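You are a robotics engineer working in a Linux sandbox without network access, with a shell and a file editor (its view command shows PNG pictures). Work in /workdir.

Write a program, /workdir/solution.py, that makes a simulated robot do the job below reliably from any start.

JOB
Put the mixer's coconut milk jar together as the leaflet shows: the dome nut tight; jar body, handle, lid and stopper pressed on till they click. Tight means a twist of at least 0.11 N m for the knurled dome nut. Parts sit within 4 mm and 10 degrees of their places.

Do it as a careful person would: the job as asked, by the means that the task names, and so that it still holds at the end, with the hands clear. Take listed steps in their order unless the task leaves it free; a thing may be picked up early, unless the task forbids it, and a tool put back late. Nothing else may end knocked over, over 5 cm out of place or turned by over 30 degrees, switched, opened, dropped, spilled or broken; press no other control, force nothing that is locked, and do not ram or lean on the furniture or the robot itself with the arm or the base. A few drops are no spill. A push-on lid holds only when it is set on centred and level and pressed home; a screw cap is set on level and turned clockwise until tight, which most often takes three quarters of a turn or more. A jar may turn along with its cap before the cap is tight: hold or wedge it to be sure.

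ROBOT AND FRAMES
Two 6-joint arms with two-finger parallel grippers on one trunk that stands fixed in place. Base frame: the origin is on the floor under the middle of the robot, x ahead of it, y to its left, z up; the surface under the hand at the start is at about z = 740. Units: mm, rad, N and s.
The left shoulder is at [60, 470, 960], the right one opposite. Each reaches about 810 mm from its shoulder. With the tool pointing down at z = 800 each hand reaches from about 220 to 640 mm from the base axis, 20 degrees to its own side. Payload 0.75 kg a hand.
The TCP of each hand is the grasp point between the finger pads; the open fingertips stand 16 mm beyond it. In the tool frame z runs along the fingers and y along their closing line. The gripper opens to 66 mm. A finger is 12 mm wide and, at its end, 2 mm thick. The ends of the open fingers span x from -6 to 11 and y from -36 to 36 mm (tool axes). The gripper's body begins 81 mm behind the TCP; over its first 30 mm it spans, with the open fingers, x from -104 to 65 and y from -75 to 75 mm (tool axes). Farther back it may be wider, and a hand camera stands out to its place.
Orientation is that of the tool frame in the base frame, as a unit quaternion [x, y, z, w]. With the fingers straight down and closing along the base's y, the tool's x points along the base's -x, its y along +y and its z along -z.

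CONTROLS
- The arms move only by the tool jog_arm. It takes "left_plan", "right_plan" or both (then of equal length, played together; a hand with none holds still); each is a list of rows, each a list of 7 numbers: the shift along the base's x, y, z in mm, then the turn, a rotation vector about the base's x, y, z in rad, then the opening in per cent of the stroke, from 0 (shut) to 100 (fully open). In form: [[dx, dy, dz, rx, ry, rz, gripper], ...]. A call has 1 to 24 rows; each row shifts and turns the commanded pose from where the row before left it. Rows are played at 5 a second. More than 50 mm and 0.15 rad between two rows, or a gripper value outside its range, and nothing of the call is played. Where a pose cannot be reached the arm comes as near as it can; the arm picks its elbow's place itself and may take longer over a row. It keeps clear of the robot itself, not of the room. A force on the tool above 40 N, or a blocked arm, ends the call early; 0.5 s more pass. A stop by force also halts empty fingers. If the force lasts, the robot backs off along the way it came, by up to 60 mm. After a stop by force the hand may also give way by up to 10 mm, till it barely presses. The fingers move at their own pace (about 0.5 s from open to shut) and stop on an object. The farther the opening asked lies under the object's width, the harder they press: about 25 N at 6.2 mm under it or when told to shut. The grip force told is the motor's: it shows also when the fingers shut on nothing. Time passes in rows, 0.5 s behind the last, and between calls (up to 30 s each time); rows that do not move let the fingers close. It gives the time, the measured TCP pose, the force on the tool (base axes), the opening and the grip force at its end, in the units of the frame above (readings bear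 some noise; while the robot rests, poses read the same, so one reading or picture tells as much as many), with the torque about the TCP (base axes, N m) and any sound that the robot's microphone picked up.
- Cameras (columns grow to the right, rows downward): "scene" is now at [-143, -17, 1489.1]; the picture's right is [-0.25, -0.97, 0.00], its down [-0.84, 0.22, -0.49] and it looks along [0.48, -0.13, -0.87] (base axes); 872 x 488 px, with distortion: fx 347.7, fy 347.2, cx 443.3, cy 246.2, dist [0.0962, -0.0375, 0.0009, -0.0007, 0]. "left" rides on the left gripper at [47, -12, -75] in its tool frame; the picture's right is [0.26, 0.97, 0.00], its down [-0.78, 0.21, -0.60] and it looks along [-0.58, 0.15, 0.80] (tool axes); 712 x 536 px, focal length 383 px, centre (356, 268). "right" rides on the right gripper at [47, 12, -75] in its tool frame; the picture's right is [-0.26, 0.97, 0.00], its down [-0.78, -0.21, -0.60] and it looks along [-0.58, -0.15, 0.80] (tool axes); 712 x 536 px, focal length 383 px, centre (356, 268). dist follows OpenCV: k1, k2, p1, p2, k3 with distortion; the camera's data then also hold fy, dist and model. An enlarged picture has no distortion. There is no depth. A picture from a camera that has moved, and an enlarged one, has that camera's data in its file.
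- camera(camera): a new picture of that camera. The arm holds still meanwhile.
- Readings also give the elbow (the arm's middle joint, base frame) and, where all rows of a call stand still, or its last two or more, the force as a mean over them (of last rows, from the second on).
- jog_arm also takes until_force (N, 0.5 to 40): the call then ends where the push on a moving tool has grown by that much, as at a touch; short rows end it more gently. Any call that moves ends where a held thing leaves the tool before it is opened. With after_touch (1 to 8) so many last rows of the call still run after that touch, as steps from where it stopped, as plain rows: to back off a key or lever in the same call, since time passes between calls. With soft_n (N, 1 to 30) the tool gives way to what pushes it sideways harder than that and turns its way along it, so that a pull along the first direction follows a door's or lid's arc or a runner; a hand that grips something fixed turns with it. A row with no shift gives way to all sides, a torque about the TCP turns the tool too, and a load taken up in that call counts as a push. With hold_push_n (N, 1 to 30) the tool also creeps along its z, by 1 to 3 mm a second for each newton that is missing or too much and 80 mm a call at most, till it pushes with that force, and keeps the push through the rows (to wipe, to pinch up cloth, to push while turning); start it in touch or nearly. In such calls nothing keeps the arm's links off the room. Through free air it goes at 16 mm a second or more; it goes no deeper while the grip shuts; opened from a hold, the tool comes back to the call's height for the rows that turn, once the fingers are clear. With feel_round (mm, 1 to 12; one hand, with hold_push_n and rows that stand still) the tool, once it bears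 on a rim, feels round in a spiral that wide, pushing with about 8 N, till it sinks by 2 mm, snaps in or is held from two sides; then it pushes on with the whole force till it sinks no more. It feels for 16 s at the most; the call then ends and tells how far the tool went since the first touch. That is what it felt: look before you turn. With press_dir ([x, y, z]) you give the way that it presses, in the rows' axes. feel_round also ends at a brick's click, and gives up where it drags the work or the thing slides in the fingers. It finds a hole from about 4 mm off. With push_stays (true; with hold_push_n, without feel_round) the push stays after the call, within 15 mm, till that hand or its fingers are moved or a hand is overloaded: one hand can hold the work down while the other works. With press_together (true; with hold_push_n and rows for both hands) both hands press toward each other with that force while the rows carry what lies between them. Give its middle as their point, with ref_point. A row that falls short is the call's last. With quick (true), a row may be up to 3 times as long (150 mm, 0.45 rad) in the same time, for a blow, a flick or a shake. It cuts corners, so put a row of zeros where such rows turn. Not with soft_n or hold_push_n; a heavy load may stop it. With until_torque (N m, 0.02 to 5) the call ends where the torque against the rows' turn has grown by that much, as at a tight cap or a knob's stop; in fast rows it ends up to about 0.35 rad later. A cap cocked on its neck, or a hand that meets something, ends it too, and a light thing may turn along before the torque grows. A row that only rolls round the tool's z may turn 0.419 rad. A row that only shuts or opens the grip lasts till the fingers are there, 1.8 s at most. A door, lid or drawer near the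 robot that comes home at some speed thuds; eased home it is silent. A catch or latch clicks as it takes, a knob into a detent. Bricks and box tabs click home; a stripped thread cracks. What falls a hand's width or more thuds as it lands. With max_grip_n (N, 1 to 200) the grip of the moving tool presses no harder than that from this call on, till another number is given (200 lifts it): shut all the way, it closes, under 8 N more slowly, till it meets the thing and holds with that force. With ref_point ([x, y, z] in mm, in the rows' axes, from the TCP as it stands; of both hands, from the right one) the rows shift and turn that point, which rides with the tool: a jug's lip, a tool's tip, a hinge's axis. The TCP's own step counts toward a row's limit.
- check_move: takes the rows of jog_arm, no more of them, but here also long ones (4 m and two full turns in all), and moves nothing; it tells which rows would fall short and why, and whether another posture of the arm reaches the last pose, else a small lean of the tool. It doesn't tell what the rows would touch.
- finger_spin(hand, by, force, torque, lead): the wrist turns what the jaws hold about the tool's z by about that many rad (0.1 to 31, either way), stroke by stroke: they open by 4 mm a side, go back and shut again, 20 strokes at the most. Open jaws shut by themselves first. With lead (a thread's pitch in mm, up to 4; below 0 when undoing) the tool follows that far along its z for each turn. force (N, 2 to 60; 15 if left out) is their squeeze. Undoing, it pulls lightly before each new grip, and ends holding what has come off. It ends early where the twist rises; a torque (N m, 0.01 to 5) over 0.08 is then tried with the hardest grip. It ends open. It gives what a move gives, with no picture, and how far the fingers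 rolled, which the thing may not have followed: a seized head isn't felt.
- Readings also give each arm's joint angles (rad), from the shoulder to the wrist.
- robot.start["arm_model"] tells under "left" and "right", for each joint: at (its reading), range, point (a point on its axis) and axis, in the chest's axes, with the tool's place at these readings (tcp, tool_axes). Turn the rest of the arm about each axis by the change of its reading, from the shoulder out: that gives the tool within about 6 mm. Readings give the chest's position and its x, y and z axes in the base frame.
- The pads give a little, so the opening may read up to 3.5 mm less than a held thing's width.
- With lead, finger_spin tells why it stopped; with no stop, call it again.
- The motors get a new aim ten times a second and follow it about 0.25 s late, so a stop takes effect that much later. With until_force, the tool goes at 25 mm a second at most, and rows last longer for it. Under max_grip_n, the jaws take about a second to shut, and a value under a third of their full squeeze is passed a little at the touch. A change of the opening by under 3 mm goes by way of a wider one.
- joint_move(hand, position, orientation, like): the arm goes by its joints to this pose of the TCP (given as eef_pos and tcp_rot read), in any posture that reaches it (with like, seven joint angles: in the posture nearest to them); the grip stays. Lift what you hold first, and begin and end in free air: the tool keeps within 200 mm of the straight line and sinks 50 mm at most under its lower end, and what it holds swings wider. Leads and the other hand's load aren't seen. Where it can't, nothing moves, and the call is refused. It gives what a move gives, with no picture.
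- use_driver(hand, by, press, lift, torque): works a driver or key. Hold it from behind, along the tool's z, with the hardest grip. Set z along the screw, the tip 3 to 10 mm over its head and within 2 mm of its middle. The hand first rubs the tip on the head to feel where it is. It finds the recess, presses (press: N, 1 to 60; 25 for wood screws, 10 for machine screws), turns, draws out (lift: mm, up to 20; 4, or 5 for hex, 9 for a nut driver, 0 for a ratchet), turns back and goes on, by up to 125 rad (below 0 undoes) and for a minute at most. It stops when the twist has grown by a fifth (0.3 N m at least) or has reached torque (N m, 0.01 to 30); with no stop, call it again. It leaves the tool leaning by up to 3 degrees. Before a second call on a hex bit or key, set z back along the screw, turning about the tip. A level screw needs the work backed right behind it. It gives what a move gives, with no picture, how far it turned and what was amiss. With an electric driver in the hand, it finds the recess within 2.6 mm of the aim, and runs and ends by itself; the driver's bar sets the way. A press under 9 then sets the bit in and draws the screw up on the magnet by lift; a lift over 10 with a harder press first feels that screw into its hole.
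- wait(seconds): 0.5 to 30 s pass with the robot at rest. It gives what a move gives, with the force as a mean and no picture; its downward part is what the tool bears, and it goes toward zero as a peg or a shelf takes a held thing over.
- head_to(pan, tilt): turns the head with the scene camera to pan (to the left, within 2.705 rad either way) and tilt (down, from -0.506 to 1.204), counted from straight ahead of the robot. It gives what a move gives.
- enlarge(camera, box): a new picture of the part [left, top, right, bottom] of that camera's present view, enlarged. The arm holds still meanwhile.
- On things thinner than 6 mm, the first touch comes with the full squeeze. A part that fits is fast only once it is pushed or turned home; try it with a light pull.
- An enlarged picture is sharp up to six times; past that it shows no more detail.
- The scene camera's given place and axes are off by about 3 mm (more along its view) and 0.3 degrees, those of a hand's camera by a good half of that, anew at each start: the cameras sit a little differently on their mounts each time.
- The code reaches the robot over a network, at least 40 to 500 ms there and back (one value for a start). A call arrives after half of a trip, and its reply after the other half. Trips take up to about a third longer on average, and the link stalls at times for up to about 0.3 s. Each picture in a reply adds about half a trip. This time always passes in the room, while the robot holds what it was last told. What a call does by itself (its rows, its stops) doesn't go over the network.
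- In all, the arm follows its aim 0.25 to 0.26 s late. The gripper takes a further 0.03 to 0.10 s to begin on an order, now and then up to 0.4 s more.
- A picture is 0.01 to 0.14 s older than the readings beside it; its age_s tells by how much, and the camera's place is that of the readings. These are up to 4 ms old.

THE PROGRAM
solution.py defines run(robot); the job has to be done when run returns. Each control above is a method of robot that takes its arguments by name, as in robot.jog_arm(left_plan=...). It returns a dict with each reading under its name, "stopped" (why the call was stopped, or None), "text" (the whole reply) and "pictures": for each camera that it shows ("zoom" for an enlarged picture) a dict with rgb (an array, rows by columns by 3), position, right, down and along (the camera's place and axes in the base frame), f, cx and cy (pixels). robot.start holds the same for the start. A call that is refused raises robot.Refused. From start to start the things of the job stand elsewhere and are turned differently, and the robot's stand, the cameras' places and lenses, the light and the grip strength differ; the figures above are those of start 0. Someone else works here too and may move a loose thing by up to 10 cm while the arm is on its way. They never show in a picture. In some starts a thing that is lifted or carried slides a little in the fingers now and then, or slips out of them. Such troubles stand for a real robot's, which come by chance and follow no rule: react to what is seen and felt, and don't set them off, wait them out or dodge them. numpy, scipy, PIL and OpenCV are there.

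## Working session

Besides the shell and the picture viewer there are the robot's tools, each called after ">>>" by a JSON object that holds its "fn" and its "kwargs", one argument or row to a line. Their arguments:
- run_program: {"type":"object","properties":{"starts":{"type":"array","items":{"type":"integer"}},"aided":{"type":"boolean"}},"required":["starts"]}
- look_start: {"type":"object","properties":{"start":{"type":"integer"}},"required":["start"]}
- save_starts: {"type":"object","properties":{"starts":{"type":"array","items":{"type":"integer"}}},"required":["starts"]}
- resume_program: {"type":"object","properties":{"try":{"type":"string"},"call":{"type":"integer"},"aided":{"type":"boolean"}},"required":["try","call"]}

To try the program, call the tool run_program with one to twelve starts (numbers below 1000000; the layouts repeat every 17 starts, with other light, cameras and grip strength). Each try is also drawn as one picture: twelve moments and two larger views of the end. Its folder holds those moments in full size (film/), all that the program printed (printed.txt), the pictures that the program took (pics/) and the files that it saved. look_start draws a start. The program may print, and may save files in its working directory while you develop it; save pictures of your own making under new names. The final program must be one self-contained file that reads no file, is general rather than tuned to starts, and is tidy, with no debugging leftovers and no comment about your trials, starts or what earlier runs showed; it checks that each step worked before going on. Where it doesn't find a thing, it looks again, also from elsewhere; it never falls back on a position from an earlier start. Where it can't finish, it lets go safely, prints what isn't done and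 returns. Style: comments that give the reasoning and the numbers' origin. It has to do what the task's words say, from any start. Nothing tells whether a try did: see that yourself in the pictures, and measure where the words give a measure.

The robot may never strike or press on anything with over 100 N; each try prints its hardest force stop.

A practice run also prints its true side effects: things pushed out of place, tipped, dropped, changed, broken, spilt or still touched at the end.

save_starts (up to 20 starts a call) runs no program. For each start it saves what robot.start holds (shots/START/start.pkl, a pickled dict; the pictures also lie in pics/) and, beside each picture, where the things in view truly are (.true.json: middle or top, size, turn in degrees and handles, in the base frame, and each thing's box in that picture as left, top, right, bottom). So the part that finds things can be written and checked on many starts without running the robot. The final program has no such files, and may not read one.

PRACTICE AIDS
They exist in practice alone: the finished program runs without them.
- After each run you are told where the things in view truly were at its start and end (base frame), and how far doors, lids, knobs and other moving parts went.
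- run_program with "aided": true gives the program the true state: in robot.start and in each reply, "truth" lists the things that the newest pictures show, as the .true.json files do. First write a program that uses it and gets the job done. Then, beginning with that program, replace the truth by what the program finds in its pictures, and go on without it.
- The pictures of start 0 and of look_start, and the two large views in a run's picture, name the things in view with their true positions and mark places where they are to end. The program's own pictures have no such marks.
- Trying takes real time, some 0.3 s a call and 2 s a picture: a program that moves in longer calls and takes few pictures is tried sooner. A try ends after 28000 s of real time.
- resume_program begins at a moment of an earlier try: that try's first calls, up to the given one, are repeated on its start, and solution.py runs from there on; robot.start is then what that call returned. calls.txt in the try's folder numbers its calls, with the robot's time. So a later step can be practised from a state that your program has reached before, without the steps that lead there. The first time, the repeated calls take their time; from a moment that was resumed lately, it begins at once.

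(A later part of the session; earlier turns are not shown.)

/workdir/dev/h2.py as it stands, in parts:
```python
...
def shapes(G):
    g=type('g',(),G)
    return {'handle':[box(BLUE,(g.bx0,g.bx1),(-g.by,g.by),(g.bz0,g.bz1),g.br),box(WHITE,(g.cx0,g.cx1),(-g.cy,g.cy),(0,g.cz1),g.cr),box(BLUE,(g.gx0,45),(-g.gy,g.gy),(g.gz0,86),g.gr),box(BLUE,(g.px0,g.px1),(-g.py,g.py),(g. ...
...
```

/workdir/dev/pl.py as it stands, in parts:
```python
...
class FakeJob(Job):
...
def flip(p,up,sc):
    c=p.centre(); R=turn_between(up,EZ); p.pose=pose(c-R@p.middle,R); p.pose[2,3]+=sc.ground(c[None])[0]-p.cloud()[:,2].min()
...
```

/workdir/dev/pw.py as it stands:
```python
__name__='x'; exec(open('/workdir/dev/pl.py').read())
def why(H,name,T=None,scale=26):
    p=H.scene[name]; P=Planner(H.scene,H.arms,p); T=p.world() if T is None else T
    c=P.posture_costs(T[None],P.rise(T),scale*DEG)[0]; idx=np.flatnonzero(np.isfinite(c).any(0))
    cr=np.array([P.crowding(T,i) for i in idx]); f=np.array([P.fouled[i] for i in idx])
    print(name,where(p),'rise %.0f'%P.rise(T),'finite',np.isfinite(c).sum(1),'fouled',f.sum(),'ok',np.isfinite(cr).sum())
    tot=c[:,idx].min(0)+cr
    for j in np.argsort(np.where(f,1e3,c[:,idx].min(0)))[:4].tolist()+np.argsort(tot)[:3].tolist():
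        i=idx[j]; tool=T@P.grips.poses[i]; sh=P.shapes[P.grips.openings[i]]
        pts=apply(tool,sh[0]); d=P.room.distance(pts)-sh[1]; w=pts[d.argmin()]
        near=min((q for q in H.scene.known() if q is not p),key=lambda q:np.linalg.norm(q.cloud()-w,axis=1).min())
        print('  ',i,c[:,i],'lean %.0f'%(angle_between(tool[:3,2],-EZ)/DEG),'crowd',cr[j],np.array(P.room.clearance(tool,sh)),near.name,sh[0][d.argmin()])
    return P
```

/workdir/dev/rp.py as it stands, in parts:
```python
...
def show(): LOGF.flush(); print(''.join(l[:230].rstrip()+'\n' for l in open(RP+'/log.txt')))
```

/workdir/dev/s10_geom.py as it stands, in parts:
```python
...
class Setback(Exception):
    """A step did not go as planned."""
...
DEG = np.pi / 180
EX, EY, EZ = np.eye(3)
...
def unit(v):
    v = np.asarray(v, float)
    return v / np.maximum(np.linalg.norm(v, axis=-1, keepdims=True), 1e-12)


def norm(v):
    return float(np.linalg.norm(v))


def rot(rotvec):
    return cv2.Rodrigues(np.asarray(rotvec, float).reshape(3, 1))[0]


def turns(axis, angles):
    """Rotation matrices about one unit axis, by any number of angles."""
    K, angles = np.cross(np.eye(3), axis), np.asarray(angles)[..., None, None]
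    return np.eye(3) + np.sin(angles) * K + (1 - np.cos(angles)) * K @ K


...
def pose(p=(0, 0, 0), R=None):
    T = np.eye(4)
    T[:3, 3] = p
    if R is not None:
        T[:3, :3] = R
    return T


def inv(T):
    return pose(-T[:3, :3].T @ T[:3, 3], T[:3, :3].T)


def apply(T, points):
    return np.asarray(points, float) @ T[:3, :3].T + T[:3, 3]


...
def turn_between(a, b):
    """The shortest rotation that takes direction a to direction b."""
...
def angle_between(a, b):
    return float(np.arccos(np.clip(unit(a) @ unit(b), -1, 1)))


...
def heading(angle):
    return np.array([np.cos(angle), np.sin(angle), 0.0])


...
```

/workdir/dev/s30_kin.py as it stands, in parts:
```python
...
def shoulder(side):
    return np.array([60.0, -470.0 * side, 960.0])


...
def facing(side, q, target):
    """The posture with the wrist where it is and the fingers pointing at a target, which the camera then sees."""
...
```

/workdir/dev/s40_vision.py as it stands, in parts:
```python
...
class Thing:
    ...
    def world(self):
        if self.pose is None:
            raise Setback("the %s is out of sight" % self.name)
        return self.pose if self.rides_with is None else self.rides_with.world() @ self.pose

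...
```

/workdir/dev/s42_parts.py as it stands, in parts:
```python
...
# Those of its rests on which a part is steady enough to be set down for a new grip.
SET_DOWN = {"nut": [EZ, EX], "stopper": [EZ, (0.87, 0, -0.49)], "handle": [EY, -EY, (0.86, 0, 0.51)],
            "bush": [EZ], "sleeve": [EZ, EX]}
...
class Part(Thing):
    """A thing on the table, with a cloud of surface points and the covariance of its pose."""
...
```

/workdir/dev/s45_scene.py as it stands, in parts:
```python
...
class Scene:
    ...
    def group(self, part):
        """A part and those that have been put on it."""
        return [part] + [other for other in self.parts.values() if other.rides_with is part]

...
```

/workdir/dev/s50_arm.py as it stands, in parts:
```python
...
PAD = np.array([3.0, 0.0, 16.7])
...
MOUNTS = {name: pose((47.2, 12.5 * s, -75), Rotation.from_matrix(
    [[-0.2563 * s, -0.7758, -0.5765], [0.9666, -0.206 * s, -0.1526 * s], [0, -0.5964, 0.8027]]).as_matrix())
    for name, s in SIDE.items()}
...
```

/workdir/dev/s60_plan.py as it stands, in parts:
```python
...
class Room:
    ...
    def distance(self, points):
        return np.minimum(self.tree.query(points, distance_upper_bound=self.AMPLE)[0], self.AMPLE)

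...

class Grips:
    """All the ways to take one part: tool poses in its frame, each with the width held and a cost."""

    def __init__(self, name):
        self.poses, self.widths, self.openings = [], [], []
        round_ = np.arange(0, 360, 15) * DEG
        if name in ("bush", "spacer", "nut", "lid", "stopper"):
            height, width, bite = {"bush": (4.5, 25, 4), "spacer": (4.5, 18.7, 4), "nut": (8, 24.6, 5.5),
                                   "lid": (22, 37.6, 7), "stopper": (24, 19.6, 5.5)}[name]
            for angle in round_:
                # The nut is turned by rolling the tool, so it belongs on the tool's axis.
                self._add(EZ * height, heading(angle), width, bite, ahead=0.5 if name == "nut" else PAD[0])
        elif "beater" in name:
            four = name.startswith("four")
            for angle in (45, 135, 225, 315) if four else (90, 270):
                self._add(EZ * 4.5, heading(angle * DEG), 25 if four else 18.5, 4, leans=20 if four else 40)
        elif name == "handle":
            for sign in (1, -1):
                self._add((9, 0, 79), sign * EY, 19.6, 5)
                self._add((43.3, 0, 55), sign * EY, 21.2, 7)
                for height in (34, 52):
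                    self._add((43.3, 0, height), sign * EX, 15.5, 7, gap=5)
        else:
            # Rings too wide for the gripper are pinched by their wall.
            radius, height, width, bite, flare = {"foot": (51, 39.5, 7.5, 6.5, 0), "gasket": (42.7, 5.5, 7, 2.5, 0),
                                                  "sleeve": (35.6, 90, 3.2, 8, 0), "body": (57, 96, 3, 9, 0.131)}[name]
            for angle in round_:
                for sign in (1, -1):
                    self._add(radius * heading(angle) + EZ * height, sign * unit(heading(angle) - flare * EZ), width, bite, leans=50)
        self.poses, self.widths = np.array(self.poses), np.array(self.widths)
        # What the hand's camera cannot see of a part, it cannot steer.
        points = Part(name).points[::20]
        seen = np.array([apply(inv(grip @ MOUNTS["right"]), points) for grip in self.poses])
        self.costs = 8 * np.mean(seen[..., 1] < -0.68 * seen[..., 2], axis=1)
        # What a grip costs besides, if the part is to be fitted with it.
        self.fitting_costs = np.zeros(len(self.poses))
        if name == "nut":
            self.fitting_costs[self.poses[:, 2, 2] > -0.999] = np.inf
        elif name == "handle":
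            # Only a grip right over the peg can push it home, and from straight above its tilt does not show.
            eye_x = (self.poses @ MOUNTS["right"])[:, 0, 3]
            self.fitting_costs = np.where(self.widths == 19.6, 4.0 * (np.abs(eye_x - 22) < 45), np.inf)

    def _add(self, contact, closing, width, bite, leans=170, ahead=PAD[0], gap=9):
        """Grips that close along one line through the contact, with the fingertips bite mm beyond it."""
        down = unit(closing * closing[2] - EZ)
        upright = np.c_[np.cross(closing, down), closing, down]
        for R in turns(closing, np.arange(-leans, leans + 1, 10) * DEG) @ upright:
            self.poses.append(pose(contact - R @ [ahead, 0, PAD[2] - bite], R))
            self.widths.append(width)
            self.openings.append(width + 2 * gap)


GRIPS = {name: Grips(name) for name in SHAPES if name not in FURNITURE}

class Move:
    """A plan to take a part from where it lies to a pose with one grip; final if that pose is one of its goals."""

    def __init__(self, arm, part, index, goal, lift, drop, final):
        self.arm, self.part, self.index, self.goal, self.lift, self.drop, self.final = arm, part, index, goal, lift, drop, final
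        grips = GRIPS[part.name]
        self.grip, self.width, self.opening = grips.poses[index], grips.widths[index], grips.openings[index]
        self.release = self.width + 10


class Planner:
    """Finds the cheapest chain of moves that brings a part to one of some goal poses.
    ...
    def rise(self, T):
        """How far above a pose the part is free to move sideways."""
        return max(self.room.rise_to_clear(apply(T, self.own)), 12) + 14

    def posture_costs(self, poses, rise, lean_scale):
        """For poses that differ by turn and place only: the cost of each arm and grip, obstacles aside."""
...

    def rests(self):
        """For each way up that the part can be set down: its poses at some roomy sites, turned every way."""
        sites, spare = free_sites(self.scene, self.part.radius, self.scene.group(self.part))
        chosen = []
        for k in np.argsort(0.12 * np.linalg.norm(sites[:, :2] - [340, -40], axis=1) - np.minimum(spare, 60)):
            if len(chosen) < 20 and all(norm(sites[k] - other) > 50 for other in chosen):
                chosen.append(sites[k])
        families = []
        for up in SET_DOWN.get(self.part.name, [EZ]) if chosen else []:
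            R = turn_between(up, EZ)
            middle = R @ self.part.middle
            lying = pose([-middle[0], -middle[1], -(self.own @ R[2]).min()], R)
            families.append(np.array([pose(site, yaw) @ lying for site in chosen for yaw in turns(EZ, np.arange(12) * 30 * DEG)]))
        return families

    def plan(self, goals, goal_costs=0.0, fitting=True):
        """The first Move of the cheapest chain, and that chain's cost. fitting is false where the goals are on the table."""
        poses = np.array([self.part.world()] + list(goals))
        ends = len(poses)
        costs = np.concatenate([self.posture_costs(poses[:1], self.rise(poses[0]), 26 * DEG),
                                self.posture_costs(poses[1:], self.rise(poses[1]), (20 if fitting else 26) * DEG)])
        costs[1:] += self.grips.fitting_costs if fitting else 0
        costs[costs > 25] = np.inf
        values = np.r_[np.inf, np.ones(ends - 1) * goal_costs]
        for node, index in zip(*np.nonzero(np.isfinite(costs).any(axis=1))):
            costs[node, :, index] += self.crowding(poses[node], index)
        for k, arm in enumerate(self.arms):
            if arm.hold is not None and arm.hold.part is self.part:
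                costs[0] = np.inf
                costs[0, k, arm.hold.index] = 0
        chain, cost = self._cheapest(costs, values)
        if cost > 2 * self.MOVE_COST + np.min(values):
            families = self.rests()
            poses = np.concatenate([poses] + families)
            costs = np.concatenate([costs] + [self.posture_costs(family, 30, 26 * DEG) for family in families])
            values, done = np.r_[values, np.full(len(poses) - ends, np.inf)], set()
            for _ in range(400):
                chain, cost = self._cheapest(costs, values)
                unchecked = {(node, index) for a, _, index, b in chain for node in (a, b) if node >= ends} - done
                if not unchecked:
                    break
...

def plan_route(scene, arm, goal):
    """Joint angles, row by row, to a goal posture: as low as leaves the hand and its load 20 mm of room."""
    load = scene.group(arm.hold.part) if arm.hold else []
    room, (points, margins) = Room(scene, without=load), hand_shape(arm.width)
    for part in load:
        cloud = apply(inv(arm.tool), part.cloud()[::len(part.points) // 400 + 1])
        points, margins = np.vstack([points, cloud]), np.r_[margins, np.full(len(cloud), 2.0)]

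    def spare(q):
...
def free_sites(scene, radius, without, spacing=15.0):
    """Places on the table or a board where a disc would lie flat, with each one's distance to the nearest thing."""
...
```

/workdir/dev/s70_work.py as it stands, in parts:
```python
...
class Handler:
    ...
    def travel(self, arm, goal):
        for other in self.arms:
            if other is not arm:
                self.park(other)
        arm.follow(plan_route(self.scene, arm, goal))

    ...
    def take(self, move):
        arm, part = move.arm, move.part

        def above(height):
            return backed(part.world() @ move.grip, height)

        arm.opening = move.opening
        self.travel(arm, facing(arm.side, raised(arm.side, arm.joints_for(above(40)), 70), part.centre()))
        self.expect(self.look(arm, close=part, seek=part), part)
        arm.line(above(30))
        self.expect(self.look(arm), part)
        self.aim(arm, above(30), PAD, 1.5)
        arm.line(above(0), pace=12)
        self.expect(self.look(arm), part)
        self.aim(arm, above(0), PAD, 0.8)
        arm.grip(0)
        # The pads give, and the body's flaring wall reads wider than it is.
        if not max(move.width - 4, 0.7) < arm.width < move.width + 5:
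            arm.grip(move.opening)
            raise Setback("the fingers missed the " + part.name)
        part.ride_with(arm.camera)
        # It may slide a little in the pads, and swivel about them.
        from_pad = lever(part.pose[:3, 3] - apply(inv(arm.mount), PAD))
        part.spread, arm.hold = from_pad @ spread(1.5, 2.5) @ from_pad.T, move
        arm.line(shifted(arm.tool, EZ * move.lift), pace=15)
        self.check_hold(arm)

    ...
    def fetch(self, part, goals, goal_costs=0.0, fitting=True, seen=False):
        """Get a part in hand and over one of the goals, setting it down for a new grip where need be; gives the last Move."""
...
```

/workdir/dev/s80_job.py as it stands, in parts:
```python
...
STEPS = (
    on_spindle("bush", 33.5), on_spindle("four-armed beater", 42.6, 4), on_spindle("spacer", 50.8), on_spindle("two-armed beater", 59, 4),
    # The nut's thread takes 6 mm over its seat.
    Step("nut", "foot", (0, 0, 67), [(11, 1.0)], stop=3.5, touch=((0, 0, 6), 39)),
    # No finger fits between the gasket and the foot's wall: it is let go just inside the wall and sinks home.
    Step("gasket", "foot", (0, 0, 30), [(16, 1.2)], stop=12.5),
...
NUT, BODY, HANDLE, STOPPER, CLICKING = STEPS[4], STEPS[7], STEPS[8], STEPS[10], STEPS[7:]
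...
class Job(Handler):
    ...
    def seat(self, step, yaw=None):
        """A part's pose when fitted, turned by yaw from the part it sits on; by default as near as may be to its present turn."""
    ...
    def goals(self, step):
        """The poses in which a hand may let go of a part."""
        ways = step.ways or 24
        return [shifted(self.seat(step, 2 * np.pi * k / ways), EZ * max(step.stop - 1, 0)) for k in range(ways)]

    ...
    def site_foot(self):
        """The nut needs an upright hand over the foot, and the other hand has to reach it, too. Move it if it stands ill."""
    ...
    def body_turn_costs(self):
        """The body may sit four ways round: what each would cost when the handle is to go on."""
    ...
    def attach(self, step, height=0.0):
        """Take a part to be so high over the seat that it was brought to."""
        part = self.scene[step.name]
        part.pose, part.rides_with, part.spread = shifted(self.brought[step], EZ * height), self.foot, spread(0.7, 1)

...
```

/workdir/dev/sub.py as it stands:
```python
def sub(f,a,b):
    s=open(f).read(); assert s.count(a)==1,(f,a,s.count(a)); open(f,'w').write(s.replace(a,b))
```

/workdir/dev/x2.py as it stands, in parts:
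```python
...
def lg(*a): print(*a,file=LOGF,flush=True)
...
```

```bash
cd /workdir/dev; cp s60_plan.py old/s60_c8.py; cat > /tmp/ed.py <<'E'
exec(open('/workdir/dev/sub.py').read())
f='/workdir/dev/s60_plan.py'
t=open(f).read()
a=t.index('class Grips:'); b=t.index('GRIPS = {')
t=t[:a]+'''class Grips:
    """All the ways to take one part: tool poses in its frame, each with the width held and a cost."""

    def __init__(self, name):
        # fitting_costs is what a grip costs besides, if the part is to be fitted with it.
        self.poses, self.widths, self.openings, self.fitting_costs = [], [], [], []
        round_ = np.arange(0, 360, 15) * DEG
        if name in ("bush", "spacer", "nut", "lid", "stopper"):
            height, width, bite = {"bush": (4.5, 25, 4), "spacer": (4.5, 18.7, 4), "nut": (8, 24.6, 5.5),
                                   "lid": (22, 37.6, 7), "stopper": (24, 19.6, 5.5)}[name]
            for angle in round_:
                # The nut is turned by rolling the tool, so it belongs on the tool's axis.
                self._add(EZ * height, heading(angle), width, bite, ahead=0.5 if name == "nut" else PAD[0])
            for sign in (1, -1) if name == "stopper" else ():
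                # A stopper that lies has its knob under its flange.
                self._add(EZ * 12.5, sign * EY, 38, 6, fitting_cost=np.inf)
        elif "beater" in name:
            four = name.startswith("four")
            for angle in (45, 135, 225, 315) if four else (90, 270):
                self._add(EZ * 4.5, heading(angle * DEG), 25 if four else 18.5, 4, leans=20 if four else 40)
        elif name == "handle":
            # The grip right over the peg guides it best. A handle on its side can only be taken across its bar.
            for sign in (1, -1):
                self._add((9, 0, 79), sign * EY, 19.6, 5)
                self._add((43.3, 0, 66), sign * EY, 21.2, 7, fitting_cost=5)
                for height in (30, 40, 50):
                    self._add((43.3, 0, height), sign * EX, 15.5, 6, gap=7, fitting_cost=5 - 0.04 * height)
        else:
            # Rings too wide for the gripper are pinched by their wall.
            radius, height, width, bite, flare = {"foot": (51, 39.5, 7.5, 6.5, 0), "gasket": (42.7, 5.5, 7, 2.5, 0),
                                                  "sleeve": (35.6, 90, 3.2, 8, 0), "body": (57, 96, 3, 9, 0.131)}[name]
            for angle in round_:
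                for sign in (1, -1):
                    self._add(radius * heading(angle) + EZ * height, sign * unit(heading(angle) - flare * EZ), width, bite, leans=50)
        self.poses, self.widths, self.fitting_costs = np.array(self.poses), np.array(self.widths), np.array(self.fitting_costs)
        # What the hand's camera cannot see of a part, it cannot steer.
        points = Part(name).points[::20]
        seen = np.array([apply(inv(grip @ MOUNTS["right"]), points) for grip in self.poses])
        self.costs = 8 * np.mean(seen[..., 1] < -0.68 * seen[..., 2], axis=1)
        if name == "nut":
            self.fitting_costs[self.poses[:, 2, 2] > -0.999] = np.inf
        elif name == "handle":
            # From straight above its tilt does not show.
            eyes = (self.poses @ MOUNTS["right"])[:, :2, 3]
            self.fitting_costs += 4.0 * (np.linalg.norm(eyes - [22, 0], axis=1) < 46)

    def _add(self, contact, closing, width, bite, leans=170, ahead=PAD[0], gap=9, fitting_cost=0.0):
        """Grips that close along one line through the contact, with the fingertips bite mm beyond it."""
        down = unit(closing * closing[2] - EZ)
        upright = np.c_[np.cross(closing, down), closing, down]
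        for R in turns(closing, np.arange(-leans, leans + 1, 10) * DEG) @ upright:
            self.poses.append(pose(contact - R @ [ahead, 0, PAD[2] - bite], R))
            self.widths.append(width)
            self.openings.append(width + 2 * gap)
            self.fitting_costs.append(fitting_cost)


'''+t[b:]
a=t.index('    def rests(self):'); b=t.index('def plan_route')
t=t[:a]+'''    def rests(self):
        """For each way up that the part can be set down: its poses at some roomy sites, turned every way."""
        families = []
        for up in SET_DOWN.get(self.part.name, [EZ]):
            R = turn_between(up, EZ)
            middle, cloud = R @ self.part.middle, self.own @ R.T
            lying, chosen = pose([-middle[0], -middle[1], -cloud[:, 2].min()], R), []
            sites, spare = free_sites(self.scene, np.linalg.norm((cloud - middle)[:, :2], axis=1).max(), self.scene.group(self.part))
            far = np.max([np.linalg.norm((sites - shoulder(side))[:, :2], axis=1) for side in (1, -1)], axis=0)
            # First some sites that both arms reach, then those with the most room.
            for costs, count in ((0.5 * far - np.minimum(spare, 35), 8), (0.1 * far - np.minimum(spare, 60), 20)):
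                for site in sites[np.argsort(costs)]:
                    if len(chosen) < count and all(norm(site - other) > 45 for other in chosen):
                        chosen.append(site)
            if chosen:
                families.append(np.array([pose(site, yaw) @ lying for site in chosen for yaw in turns(EZ, np.arange(12) * 30 * DEG)]))
        return families

    def starts(self):
        """The part's pose. A round one may be taken to lie any way about its axis: one with its y level, or any if it stands."""
        T = self.part.world()
        if self.part.period or self.part.rides_with is not None:
            return [T]
        spins = np.arange(12) * 30 * DEG if T[2, 2] < -0.9 else [0]
        return [T @ pose(R=rot(EZ * (np.arctan2(T[2, 1], T[2, 0]) + spin))) for spin in spins]

    def plan(self, goals, goal_costs=0.0, fitting=True):
        """The first Move of the cheapest chain, and that chain's cost. fitting is false where the goals are on the table."""
        starts = self.starts()
        poses, first = np.array(starts + list(goals)), len(starts)
        ends = len(poses)
        costs = np.concatenate([self.posture_costs(T[None], self.rise(T), 26 * DEG) for T in starts]
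                               + [self.posture_costs(poses[first:], self.rise(poses[first]), (20 if fitting else 26) * DEG)])
        costs[first:] += self.grips.fitting_costs if fitting else 0
        costs[costs > 25] = np.inf
        values = np.r_[np.full(first, np.inf), np.ones(ends - first) * goal_costs]
        for node, index in zip(*np.nonzero(np.isfinite(costs).any(axis=1))):
            costs[node, :, index] += self.crowding(poses[node], index)
        for k, arm in enumerate(self.arms):
            if arm.hold is not None and arm.hold.part is self.part:
                costs[0] = np.inf
                costs[0, k, arm.hold.index] = 0
        chain, cost = self._cheapest(costs, values, first)
        if cost > 2 * self.MOVE_COST + np.min(values):
            families = self.rests()
            poses = np.concatenate([poses] + families)
            costs = np.concatenate([costs] + [self.posture_costs(family, 30, 26 * DEG) for family in families])
            values, done = np.r_[values, np.full(len(poses) - ends, np.inf)], set()
            # Obstacles at the rests are costly to check, so that is done only for the chain that is ahead.
            while True:
                chain, cost = self._cheapest(costs, values, first)
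                unchecked = {(node, index) for a, _, index, b in chain for node in (a, b) if node >= ends} - done
                if not unchecked:
                    break
                for node, index in unchecked:
                    crowding = self.crowding(poses[node], index)
                    costs[slice(None) if self.fouled[index] else node, :, index] += crowding
                done |= unchecked
        if not chain:
            raise Setback("no hand has a way to bring the %s to its place" % self.part.name)
        self.chain = [(self.arms[k].name, poses[a], poses[b], index) for a, k, index, b in chain]
        start, k, index, node = chain[0]
        return Move(self.arms[k], self.part, index, poses[start], poses[node], self.rise(poses[start]), self.rise(poses[node]), node < ends), cost

    def _cheapest(self, costs, values, starts):
        """Work back from the goals, a move at a time; gives (from, arm, grip, to) for each move from one of the first poses."""
        flat, rounds, best = costs.reshape(len(costs), -1), [], ([], np.inf)
        for _ in range(5):
            if best[1] < (len(rounds) + 1) * self.MOVE_COST:
                break
            landing = flat + values[:, None].astype(np.float32)
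            taking = flat + landing.min(axis=0)
            rounds.append((taking.argmin(axis=1), landing.argmin(axis=0)))
            values = taking.min(axis=1) + self.MOVE_COST
            node = values[:starts].argmin()
            if values[node] < best[1]:
                chain, cost = [], values[node]
                for holds, targets in rounds[::-1]:
                    chain.append((node, *divmod(holds[node], costs.shape[2]), targets[holds[node]]))
                    node = chain[-1][-1]
                best = (chain, cost)
        return best


'''+t[b:]
t=t.replace('''    def __init__(self, arm, part, index, goal, lift, drop, final):
        self.arm, self.part, self.index, self.goal, self.lift, self.drop, self.final = arm, part, index, goal, lift, drop, final
''','''    def __init__(self, arm, part, index, start, goal, lift, drop, final):
        self.arm, self.part, self.index, self.start, self.goal = arm, part, index, start, goal
        self.lift, self.drop, self.final = lift, drop, final
''')
open(f,'w').write(t)
sub('/workdir/dev/s42_parts.py','''"stopper": [EZ, (0.87, 0, -0.49)]''','''"stopper": [EZ, (0.79, 0, 0.61), (0.86, 0, -0.51)]''')
sub('/workdir/dev/s70_work.py','''        arm.opening = move.opening
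        self.travel(arm, facing(''','''        arm.opening, part.pose = move.opening, move.start
        self.travel(arm, facing(''')
E
python3 /tmp/ed.py; cat > q1.py <<'E'
exec(open('/workdir/dev/pw.py').read())
def upto(s,name):
    H=FakeJob(s); lg('####',s)
    if s==24: flip(H.scene['nut'],-EZ,H.scene)
    if s==19: flip(H.scene['nut'],EX,H.scene)
    n=LOGF.tell(); H.site_foot()
    for st in STEPS:
        if st.name==name: break
        if st is BODY and name=='handle':
            c=H.body_turn_costs(); LOGF.seek(n); LOGF.truncate(); lg('bodycosts',c); H.scene['body'].pose=H.goals(BODY)[c.argmin()]
        H.brought[st]=inv(H.foot.world())@H.seat(st); H.attach(st)
    try: H.fetch(H.scene[name],lambda:H.goals(st))
    except Setback as e: lg('FAIL',e)
    return H
if len(sys.argv)>1:
    for a in sys.argv[1:]: upto(int(a.split(':')[0]),a.split(':')[1])
    show()
E
export OMP_NUM_THREADS=1; (RP=/tmp/rp2 python3 q1.py 20:sleeve 23:sleeve 27:sleeve 32:sleeve 24:nut 19:nut 18:stopper 23:stopper 28:stopper > o1.txt 2>&1 &); time timeout 570 python3 q1.py 18:handle 20:handle 23:handle 24:handle 25:handle 26:handle 27:handle 28:handle 29:handle 33:handle 17:handle 19:handle 21:handle 22:handle 32:handle; sleep 30; cat o1.txt | grep -v "PLAN foot"
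```

```text
#### 18
bodycosts [ 0.   26.25 26.25 26.25]
 PLAN handle 1.3s cost 33.8 [('l', 77, 10, 10, [447.0, 249.0], [0.0, 1.0, 0.0]), ('l', 80, 20, 70, [452.0, -30.0], [0.0, 0.0, 1.0])]
 PLAN handle 1.6s cost 25.7 [('l', 80, 20, 70, [452.0, -30.0], [0.0, 0.0, 1.0])]
#### 20
bodycosts [26.92  0.    2.41 26.92]
 PLAN handle 1.3s cost 33.1 [('r', 77, 10, 10, [489.0, -331.0], [0.0, 1.0, 0.0]), ('r', 80, 20, 70, [423.0, -63.0], [0.0, 0.0, 1.0])]
 PLAN handle 1.5s cost 25.7 [('r', 80, 20, 70, [423.0, -63.0], [0.0, 0.0, 1.0])]
#### 23
bodycosts [26.06 26.06  0.   26.06]
 PLAN handle 2.3s cost 33.9 [('l', 77, 10, 10, [342.0, 24.0], [0.0, 1.0, 0.0]), ('r', 80, 20, 70, [311.0, -242.0], [0.0, 0.0, 1.0])]
 PLAN handle 1.7s cost 25.9 [('r', 80, 20, 70, [311.0, -242.0], [0.0, 0.0, 1.0])]
#### 24
bodycosts [0. 0. 0. 0.]
FAIL no hand has a way to bring the handle to its place
#### 25
bodycosts [31.85 31.85  0.   19.4 ]
 PLAN handle 1.6s cost 28.1 [('r', 268, 30, 60, [328.0, -124.0], [0.0, 0.0, 1.0])]
#### 26
bodycosts [33.34 33.34 20.64  0.  ]
 PLAN handle 1.8s cost 26.7 [('l', 80, 20, 70, [392.0, -45.0], [0.0, 0.0, 1.0])]
#### 27
bodycosts [23.49 23.49 23.49  0.  ]
 PLAN handle 1.9s cost 36.5 [('l', 150, 20, 20, [428.0, 86.0], [0.0, 1.0, 0.0]), ('r', 80, 20, 70, [355.0, -242.0], [0.0, 0.0, 1.0])]
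 PLAN handle 2.1s cost 26.5 [('r', 80, 20, 70, [355.0, -242.0], [0.0, 0.0, 1.0])]
#### 28
bodycosts [0. 0. 0. 0.]
FAIL no hand has a way to bring the handle to its place
#### 29
bodycosts [33.35 33.35 20.49  0.  ]
 PLAN handle 1.6s cost 26.7 [('l', 80, 19, 70, [392.0, -60.0], [0.0, 0.0, 1.0])]
#### 33
bodycosts [0. 0. 0. 0.]
FAIL no hand has a way to bring the handle to its place
#### 17
bodycosts [0. 0. 0. 0.]
FAIL no hand has a way to bring the handle to its place
#### 19
bodycosts [ 2.1   0.   12.61 40.11]
 PLAN handle 1.6s cost 19.9 [('l', 223, 19, 40, [266.0, -45.0], [0.0, 0.0, 1.0])]
#### 21
bodycosts [5.42 5.71 0.   0.01]
 PLAN handle 1.2s cost 14.5 [('r', 19, 40, 20, [314.0, -90.0], [0.0, 0.0, 1.0])]
#### 22
bodycosts [20.05  0.    0.15 17.52]
 PLAN handle 1.2s cost 12.7 [('l', 17, 58, 0, [328.0, 19.0], [0.0, 0.0, 1.0])]
#### 32
bodycosts [39.68 39.68  0.    0.03]
 PLAN handle 1.8s cost 20.3 [('r', 59, 13, 11, [553.0, -336.0], [0.9, 0.0, 0.5]), ('r', 17, 59, 0, [417.0, -118.0], [0.0, 0.0, 1.0])]
 PLAN handle 1.8s cost 12.7 [('r', 17, 59, 0, [417.0, -118.0], [0.0, 0.0, 1.0])]

#### 20
 PLAN sleeve 5.2s cost 14.5 [('l', 270, 10, 10, [347.0, -45.0], [0.0, 0.0, 1.0]), ('r', 313, 0, 0, [424.0, -128.0], [0.0, 0.0, 1.0])]
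 PLAN sleeve 4.7s cost 7.0 [('r', 313, 0, 0, [424.0, -128.0], [0.0, 0.0, 1.0])]
#### 23
 PLAN sleeve 12.2s cost 14.1 [('l', 269, 4, 0, [299.0, 60.0], [0.0, 0.0, 1.0]), ('r', 27, 0, 0, [328.0, -180.0], [0.0, 0.0, 1.0])]
 PLAN sleeve 11.5s cost 7.0 [('r', 27, 0, 0, [328.0, -180.0], [0.0, 0.0, 1.0])]
#### 27
 PLAN sleeve 10.1s cost 15.6 [('l', 29, 19, 20, [448.0, -45.0], [0.0, 0.0, 1.0]), ('r', 27, 0, 0, [372.0, -180.0], [0.0, 0.0, 1.0])]
 PLAN sleeve 8.8s cost 7.2 [('r', 71, 0, 0, [372.0, -180.0], [0.0, 0.0, 1.0])]
#### 32
 PLAN sleeve 8.0s cost 17.1 [('l', 261, 30, 30, [345.0, -150.0], [0.0, 0.0, 1.0]), ('r', 401, 0, 0, [479.0, -135.0], [0.0, 0.0, 1.0])]
 PLAN sleeve 8.0s cost 7.0 [('r', 401, 0, 0, [479.0, -135.0], [0.0, 0.0, 1.0])]
#### 24
 PLAN nut 7.7s cost 40.7 [('r', 240, 50, 40, [282.0, -219.0], [1.0, 0.0, 0.0]), ('r', 638, 0, 0, [467.0, -96.0], [1.0, 0.0, 0.0]), ('r', 231, 50, 40, [409.0, -210.0], [0.0, 0.0, 1.0]), ('r', 157, 0, 0, [328.0, -105.0], [0.0, 0.0,
 PLAN nut 3.1s cost 27.6 [('r', 638, 0, 0, [467.0, -96.0], [1.0, 0.0, 0.0]), ('r', 231, 50, 40, [409.0, -210.0], [0.0, 0.0, 1.0]), ('r', 157, 0, 0, [328.0, -105.0], [0.0, 0.0, 1.0])]
 PLAN nut 2.7s cost 20.2 [('r', 231, 50, 40, [409.0, -210.0], [0.0, 0.0, 1.0]), ('r', 157, 0, 0, [328.0, -105.0], [0.0, 0.0, 1.0])]
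 PLAN nut 3.0s cost 7.0 [('r', 157, 0, 0, [328.0, -105.0], [0.0, 0.0, 1.0])]
#### 19
 PLAN nut 1.9s cost 20.4 [('r', 231, 50, 40, [456.0, -240.0], [0.0, 0.0, 1.0]), ('r', 87, 0, 0, [330.0, -45.0], [0.0, 0.0, 1.0])]
 PLAN nut 3.0s cost 7.0 [('r', 87, 0, 0, [330.0, -45.0], [0.0, 0.0, 1.0])]
#### 18
 PLAN stopper 15.3s cost 20.8 [('r', 866, 29, 38, [353.0, -156.0], [0.8, 0.0, 0.6]), ('r', 575, 36, 20, [388.0, -30.0], [0.0, 0.0, 1.0])]
 PLAN stopper 8.7s cost 10.3 [('r', 575, 36, 20, [388.0, -30.0], [0.0, 0.0, 1.0])]
#### 23
 PLAN stopper 8.3s cost 27.4 [('r', 880, 0, 1, [402.0, -59.0], [0.9, 0.0, -0.5]), ('l', 866, 31, 38, [413.0, 96.0], [0.8, 0.0, 0.6]), ('r', 229, 32, 20, [328.0, -180.0], [0.0, 0.0, 1.0])]
 PLAN stopper 9.1s cost 20.4 [('l', 866, 31, 38, [413.0, 96.0], [0.8, 0.0, 0.6]), ('r', 229, 32, 20, [328.0, -180.0], [0.0, 0.0, 1.0])]
 PLAN stopper 8.7s cost 9.8 [('r', 229, 32, 20, [328.0, -180.0], [0.0, 0.0, 1.0])]
#### 28
 PLAN stopper 10.8s cost 27.9 [('r', 879, 10, 9, [326.0, -183.0], [0.9, 0.0, -0.5]), ('r', 883, 31, 38, [294.0, -191.0], [0.8, 0.0, 0.6]), ('r', 645, 32, 20, [469.0, -120.0], [0.0, 0.0, 1.0])]
 PLAN stopper 7.9s cost 20.4 [('r', 883, 31, 38, [294.0, -191.0], [0.8, 0.0, 0.6]), ('r', 645, 32, 20, [469.0, -120.0], [0.0, 0.0, 1.0])]
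 PLAN stopper 9.1s cost 9.8 [('r', 645, 32, 20, [469.0, -120.0], [0.0, 0.0, 1.0])]

real	3m33.895s
user	3m28.888s
sys	0m0.208s
```

```bash
cd /workdir/dev; sed -i 's/for height in (30, 40, 50):/for height in (16, 26, 36, 50):/' s60_plan.py; cat > q2.py <<'E'
import sys; sys.argv=sys.argv[:1]
exec(open('/workdir/dev/q1.py').read())
H=FakeJob(33); H.site_foot()
for st in STEPS[:8]: H.brought[st]=inv(H.foot.world())@H.seat(st); H.attach(st)
p=H.scene['handle']; b=H.scene['body']
for seat in H.goals(BODY)[:4]:
    b.pose,b.rides_with=seat,None
    P=Planner(H.scene,H.arms,p); T=H.goals(HANDLE)[0]; G=P.grips; print('rise',P.rise(T),T[:3,3])
    c=P.posture_costs(T[None],P.rise(T),20*DEG)[0]; c0=P.posture_costs(p.world()[None],26,26*DEG)[0]
    for i in np.flatnonzero(G.widths==15.5):
        lean=angle_between(G.poses[i][:3,2],-EZ)/DEG
        if 35<lean<85:
            cr=P.crowding(T,i); tool=T@G.poses[i]; sh=P.shapes[G.openings[i]]; pts=apply(tool,sh[0]); d=P.room.distance(pts)-sh[1]
            if (seat is not None and np.allclose(seat,H.goals(BODY)[0])) or np.isfinite(cr+c[:,i].min()): print(i,apply(G.poses[i],PAD).round(),'lean %.0f'%lean,'cam z %.0f'%(G.poses[i]@MOUNTS['right'])[2,3],'foul' if P.fouled[i] else '    ','cr %.1f'%cr,'%.1f'%d.min(),sh[0][d.argmin()],c[:,i],'gc %.1f'%G.costs[i],'start',c0[:,i],'%.1f'%P.crowding(p.world(),i))
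E
OMP_NUM_THREADS=1 python3 q2.py | grep -v foul | cut -c1-170
```

```text
rise 50.200000000000045 [ 529.21 -136.67  792.3 ]
79 [43. -6. 15.] lean 80 cam z -13      cr 0.0 16.9 [-12.52 -30.32 -13.  ] [inf inf] gc 0.0 start [ inf 0.42] 0.0
80 [43. -6. 14.] lean 70 cam z 4      cr 0.3 11.9 [-15.   -33.75 -20.  ] [inf inf] gc 0.0 start [ inf 1.68] 0.0
81 [43. -5. 13.] lean 60 cam z 21      cr 1.5 5.7 [-15.   -33.75 -20.  ] [inf inf] gc 0.0 start [inf inf] 0.0
82 [43. -5. 12.] lean 50 cam z 37      cr inf -1.3 [-20. -75. -81.] [inf inf] gc 0.0 start [inf inf] 0.0
91 [43.  4. 11.] lean 40 cam z 110      cr inf -3.9 [ 13.6 -75.  -81. ] [4.6 inf] gc 0.5 start [inf inf] inf
92 [43.  5. 12.] lean 50 cam z 105      cr inf -0.0 [ 22. -75. -81.] [7.78  inf] gc 1.5 start [inf inf] inf
93 [43.  5. 13.] lean 60 cam z 97      cr 1.0 9.5 [ 17.   -33.75 -20.  ] [11.86   inf] gc 2.8 start [inf inf] inf
94 [43.  6. 14.] lean 70 cam z 87      cr inf 15.2 [ 15.47 -30.32 -13.  ] [inf inf] gc 3.3 start [inf inf] inf
95 [43.  6. 15.] lean 80 cam z 74      cr inf 19.7 [ 15.47 -30.32 -13.  ] [inf inf] gc 3.7 start [inf inf] inf
114 [43. -6. 25.] lean 80 cam z -3      cr 0.0 8.9 [-10.04 -26.88  -6.  ] [inf inf] gc 0.0 start [ inf 0.46] 0.0
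115 [43. -6. 24.] lean 70 cam z 14      cr 0.7 4.7 [-12.52 -30.32 -13.  ] [inf inf] gc 0.0 start [ inf 1.77] 0.0
116 [43. -5. 23.] lean 60 cam z 31      cr inf -0.0 [-12.52 -30.32 -13.  ] [inf inf] gc 0.0 start [inf inf] 0.0
117 [43. -5. 22.] lean 50 cam z 47      cr inf -1.2 [-15.   -33.75 -20.  ] [inf inf] gc 0.0 start [inf inf] inf
127 [43.  5. 22.] lean 50 cam z 115      cr inf -1.1 [ 15.47 -30.32 -13.  ] [6.93  inf] gc 0.6 start [inf inf] inf
128 [43.  5. 23.] lean 60 cam z 107      cr 1.8 2.7 [ 15.47 -30.32 -13.  ] [10.18   inf] gc 1.2 start [inf inf] inf
129 [43.  6. 24.] lean 70 cam z 97      cr inf 7.2 [ 15.47 -30.32 -13.  ] [inf inf] gc 2.0 start [inf inf] inf
130 [43.  6. 25.] lean 80 cam z 84      cr inf 10.9 [ 13.95 -26.88  -6.  ] [inf inf] gc 2.5 start [inf inf] inf
149 [43. -6. 35.] lean 80 cam z 7      cr 2.3 2.0 [-10.04 -26.88  -6.  ] [inf inf] gc 0.0 start [ inf 0.51] 0.0
150 [43. -6. 34.] lean 70 cam z 24      cr inf -0.0 [-10.04 -26.88  -6.  ] [inf inf] gc 0.0 start [ inf 1.86] 0.0
151 [43. -5. 33.] lean 60 cam z 41      cr inf -0.4 [-10.04 -26.88  -6.  ] [inf inf] gc 0.0 start [inf inf] inf
152 [43. -5. 32.] lean 50 cam z 57      cr inf -0.9 [-12.52 -30.32 -13.  ] [inf inf] gc 0.0 start [inf inf] inf
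161 [43.  4. 31.] lean 40 cam z 130      cr inf -1.4 [  8.48 -30.32 -13.  ] [4.06  inf] gc 0.0 start [inf inf] inf
162 [43.  5. 32.] lean 50 cam z 125      cr inf -1.3 [ 15.47 -30.32 -13.  ] [6.3 inf] gc 0.0 start [inf inf] inf
163 [43.  5. 33.] lean 60 cam z 117      cr 3.9 0.1 [ 13.95 -26.88  -6.  ] [9.13  inf] gc 0.1 start [inf inf] inf
164 [43.  6. 34.] lean 70 cam z 107      cr inf 0.2 [ 13.95 -26.88  -6.  ] [12.9  inf] gc 0.6 start [inf inf] inf
165 [43.  6. 35.] lean 80 cam z 94      cr inf 3.0 [ 13.95 -26.88  -6.  ] [inf inf] gc 0.7 start [inf inf] inf
184 [43. -6. 49.] lean 80 cam z 21      cr 2.3 1.9 [-10.04 -26.88  -6.  ] [inf inf] gc 0.6 start [ inf 1.21] 0.0
185 [43. -6. 48.] lean 70 cam z 38      cr inf -0.2 [-10.04 -26.88  -6.  ] [inf inf] gc 0.3 start [inf inf] inf
186 [43. -5. 47.] lean 60 cam z 55      cr inf -0.6 [ -5.24 -26.88  -6.  ] [inf inf] gc 0.2 start [inf inf] inf
198 [43.  5. 47.] lean 60 cam z 131      cr inf -0.1 [ 13.95 -26.88  -6.  ] [9.02  inf] gc 0.0 start [inf inf] inf
199 [43.  6. 48.] lean 70 cam z 121      cr 3.7 0.3 [ 13.95 -26.88  -6.  ] [12.27   inf] gc 0.0 start [inf inf] inf
200 [43.  6. 49.] lean 80 cam z 108      cr inf 2.3 [ 13.95 -26.88  -6.  ] [inf inf] gc 0.0 start [inf inf] inf
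289 [43.  6. 15.] lean 80 cam z -13      cr 0.0 16.9 [-12.52  30.32 -13.  ] [16.12   inf] gc 0.0 start [inf inf] inf
290 [43.  6. 14.] lean 70 cam z 4      cr 0.3 11.9 [-15.    33.75 -20.  ] [12.36   inf] gc 0.0 start [inf inf] inf
291 [43.  5. 13.] lean 60 cam z 21      cr 1.5 5.7 [-15.    33.75 -20.  ] [9.09  inf] gc 0.0 start [inf inf] inf
292 [43.  5. 12.] lean 50 cam z 37      cr inf -1.3 [-20.  75. -81.] [6.33  inf] gc 0.0 start [inf inf] inf
301 [43. -4. 11.] lean 40 cam z 110      cr inf -3.9 [ 13.6  75.  -81. ] [inf inf] gc 1.5 start [inf inf] 0.0
302 [43. -5. 12.] lean 50 cam z 105      cr inf -0.0 [ 22.  75. -81.] [inf inf] gc 3.4 start [inf inf] 0.0
303 [43. -5. 13.] lean 60 cam z 97      cr 1.0 9.5 [ 17.    33.75 -20.  ] [inf inf] gc 4.3 start [inf inf] 0.0
304 [43. -6. 14.] lean 70 cam z 87      cr inf 15.2 [ 15.47  30.32 -13.  ] [inf inf] gc 4.3 start [inf 5.8] 0.0
305 [43. -6. 15.] lean 80 cam z 74      cr inf 19.7 [ 15.47  30.32 -13.  ] [inf inf] gc 4.5 start [ inf 4.77] 0.0
324 [43.  6. 25.] lean 80 cam z -3      cr 0.0 8.9 [-10.04  26.88  -6.  ] [16.12   inf] gc 0.0 start [inf inf] inf
325 [43.  6. 24.] lean 70 cam z 14      cr 0.7 4.7 [-12.52  30.32 -13.  ] [12.36   inf] gc 0.0 start [inf inf] inf
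326 [43.  5. 23.] lean 60 cam z 31      cr inf -0.0 [-12.52  30.32 -13.  ] [9.09  inf] gc 0.0 start [inf inf] inf
327 [43.  5. 22.] lean 50 cam z 47      cr inf -1.2 [-15.    33.75 -20.  ] [6.33  inf] gc 0.0 start [inf inf] inf
337 [43. -5. 22.] lean 50 cam z 115      cr inf -1.1 [ 15.47  30.32 -13.  ] [inf inf] gc 1.7 start [inf inf] 0.0
338 [43. -5. 23.] lean 60 cam z 107      cr 1.8 2.7 [ 15.47  30.32 -13.  ] [inf inf] gc 2.8 start [inf inf] 0.0
339 [43. -6. 24.] lean 70 cam z 97      cr inf 7.2 [ 15.47  30.32 -13.  ] [inf inf] gc 3.6 start [ inf 5.15] 0.0
340 [43. -6. 25.] lean 80 cam z 84      cr inf 10.9 [13.95 26.88 -6.  ] [inf inf] gc 3.9 start [ inf 4.18] 0.0
359 [43.  6. 35.] lean 80 cam z 7      cr 2.3 2.0 [-10.04  26.88  -6.  ] [16.12   inf] gc 0.0 start [inf inf] inf
360 [43.  6. 34.] lean 70 cam z 24      cr inf -0.0 [-10.04  26.88  -6.  ] [12.35   inf] gc 0.0 start [inf inf] inf
361 [43.  5. 33.] lean 60 cam z 41      cr inf -0.4 [-10.04  26.88  -6.  ] [9.08  inf] gc 0.0 start [inf inf] inf
362 [43.  5. 32.] lean 50 cam z 57      cr inf -0.9 [-12.52  30.32 -13.  ] [6.32  inf] gc 0.0 start [inf inf] inf
371 [43. -4. 31.] lean 40 cam z 130      cr inf -1.4 [  8.48  30.32 -13.  ] [inf inf] gc 0.2 start [inf inf] inf
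372 [43. -5. 32.] lean 50 cam z 125      cr inf -1.3 [ 15.47  30.32 -13.  ] [inf inf] gc 0.8 start [inf inf] 0.0
373 [43. -5. 33.] lean 60 cam z 117      cr 3.9 0.1 [13.95 26.88 -6.  ] [inf inf] gc 1.2 start [inf inf] 0.0
374 [43. -6. 34.] lean 70 cam z 107      cr inf 0.2 [13.95 26.88 -6.  ] [inf inf] gc 1.9 start [ inf 3.56] 0.0
375 [43. -6. 35.] lean 80 cam z 94      cr inf 3.0 [13.95 26.88 -6.  ] [inf inf] gc 2.4 start [ inf 2.75] 0.0
394 [43.  6. 49.] lean 80 cam z 21      cr 2.3 1.9 [-10.04  26.88  -6.  ] [16.75   inf] gc 0.6 start [inf inf] inf
395 [43.  6. 48.] lean 70 cam z 38      cr inf -0.2 [-10.04  26.88  -6.  ] [12.88   inf] gc 0.5 start [inf inf] inf
396 [43.  5. 47.] lean 60 cam z 55      cr inf -0.6 [-5.24 26.88 -6.  ] [9.5 inf] gc 0.4 start [inf inf] inf
408 [43. -5. 47.] lean 60 cam z 131      cr inf -0.1 [13.95 26.88 -6.  ] [inf inf] gc 0.0 start [inf inf] 0.0
409 [43. -6. 48.] lean 70 cam z 121      cr 3.7 0.3 [13.95 26.88 -6.  ] [inf inf] gc 0.2 start [inf  2.] 0.0
410 [43. -6. 49.] lean 80 cam z 108      cr inf 2.3 [13.95 26.88 -6.  ] [inf inf] gc 0.2 start [ inf 0.61] 0.0
rise 50.200000000000045 [483.67 -57.79 792.3 ]
rise 50.200000000000045 [ 404.79 -103.33  792.3 ]
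rise 50.200000000000045 [ 450.33 -182.21  792.3 ]
93 [43.  5. 13.] lean 60 cam z 97      cr 1.0 9.5 [ 17.   -33.75 -20.  ] [11.85   inf] gc 2.8 start [inf inf] inf
128 [43.  5. 23.] lean 60 cam z 107      cr 1.8 2.7 [ 15.47 -30.32 -13.  ] [10.17   inf] gc 1.2 start [inf inf] inf
163 [43.  5. 33.] lean 60 cam z 117      cr 3.9 0.1 [ 13.95 -26.88  -6.  ] [9.11  inf] gc 0.1 start [inf inf] inf
164 [43.  6. 34.] lean 70 cam z 107      cr 3.8 0.2 [ 13.95 -26.88  -6.  ] [12.89   inf] gc 0.6 start [inf inf] inf
199 [43.  6. 48.] lean 70 cam z 121      cr 3.7 0.3 [ 13.95 -26.88  -6.  ] [12.26   inf] gc 0.0 start [inf inf] inf
289 [43.  6. 15.] lean 80 cam z -13      cr 0.0 16.9 [-12.52  30.32 -13.  ] [16.16   inf] gc 0.0 start [inf inf] inf
290 [43.  6. 14.] lean 70 cam z 4      cr 0.3 11.9 [-15.    33.75 -20.  ] [12.4  inf] gc 0.0 start [inf inf] inf
291 [43.  5. 13.] lean 60 cam z 21      cr 1.5 5.7 [-15.    33.75 -20.  ] [9.13  inf] gc 0.0 start [inf inf] inf
324 [43.  6. 25.] lean 80 cam z -3      cr 0.0 8.9 [-10.04  26.88  -6.  ] [16.16   inf] gc 0.0 start [inf inf] inf
325 [43.  6. 24.] lean 70 cam z 14      cr 0.7 4.7 [-12.52  30.32 -13.  ] [12.39   inf] gc 0.0 start [inf inf] inf
359 [43.  6. 35.] lean 80 cam z 7      cr 2.3 2.0 [-10.04  26.88  -6.  ] [16.15   inf] gc 0.0 start [inf inf] inf
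394 [43.  6. 49.] lean 80 cam z 21      cr 2.3 1.9 [-10.04  26.88  -6.  ] [16.78   inf] gc 0.6 start [inf inf] inf
```

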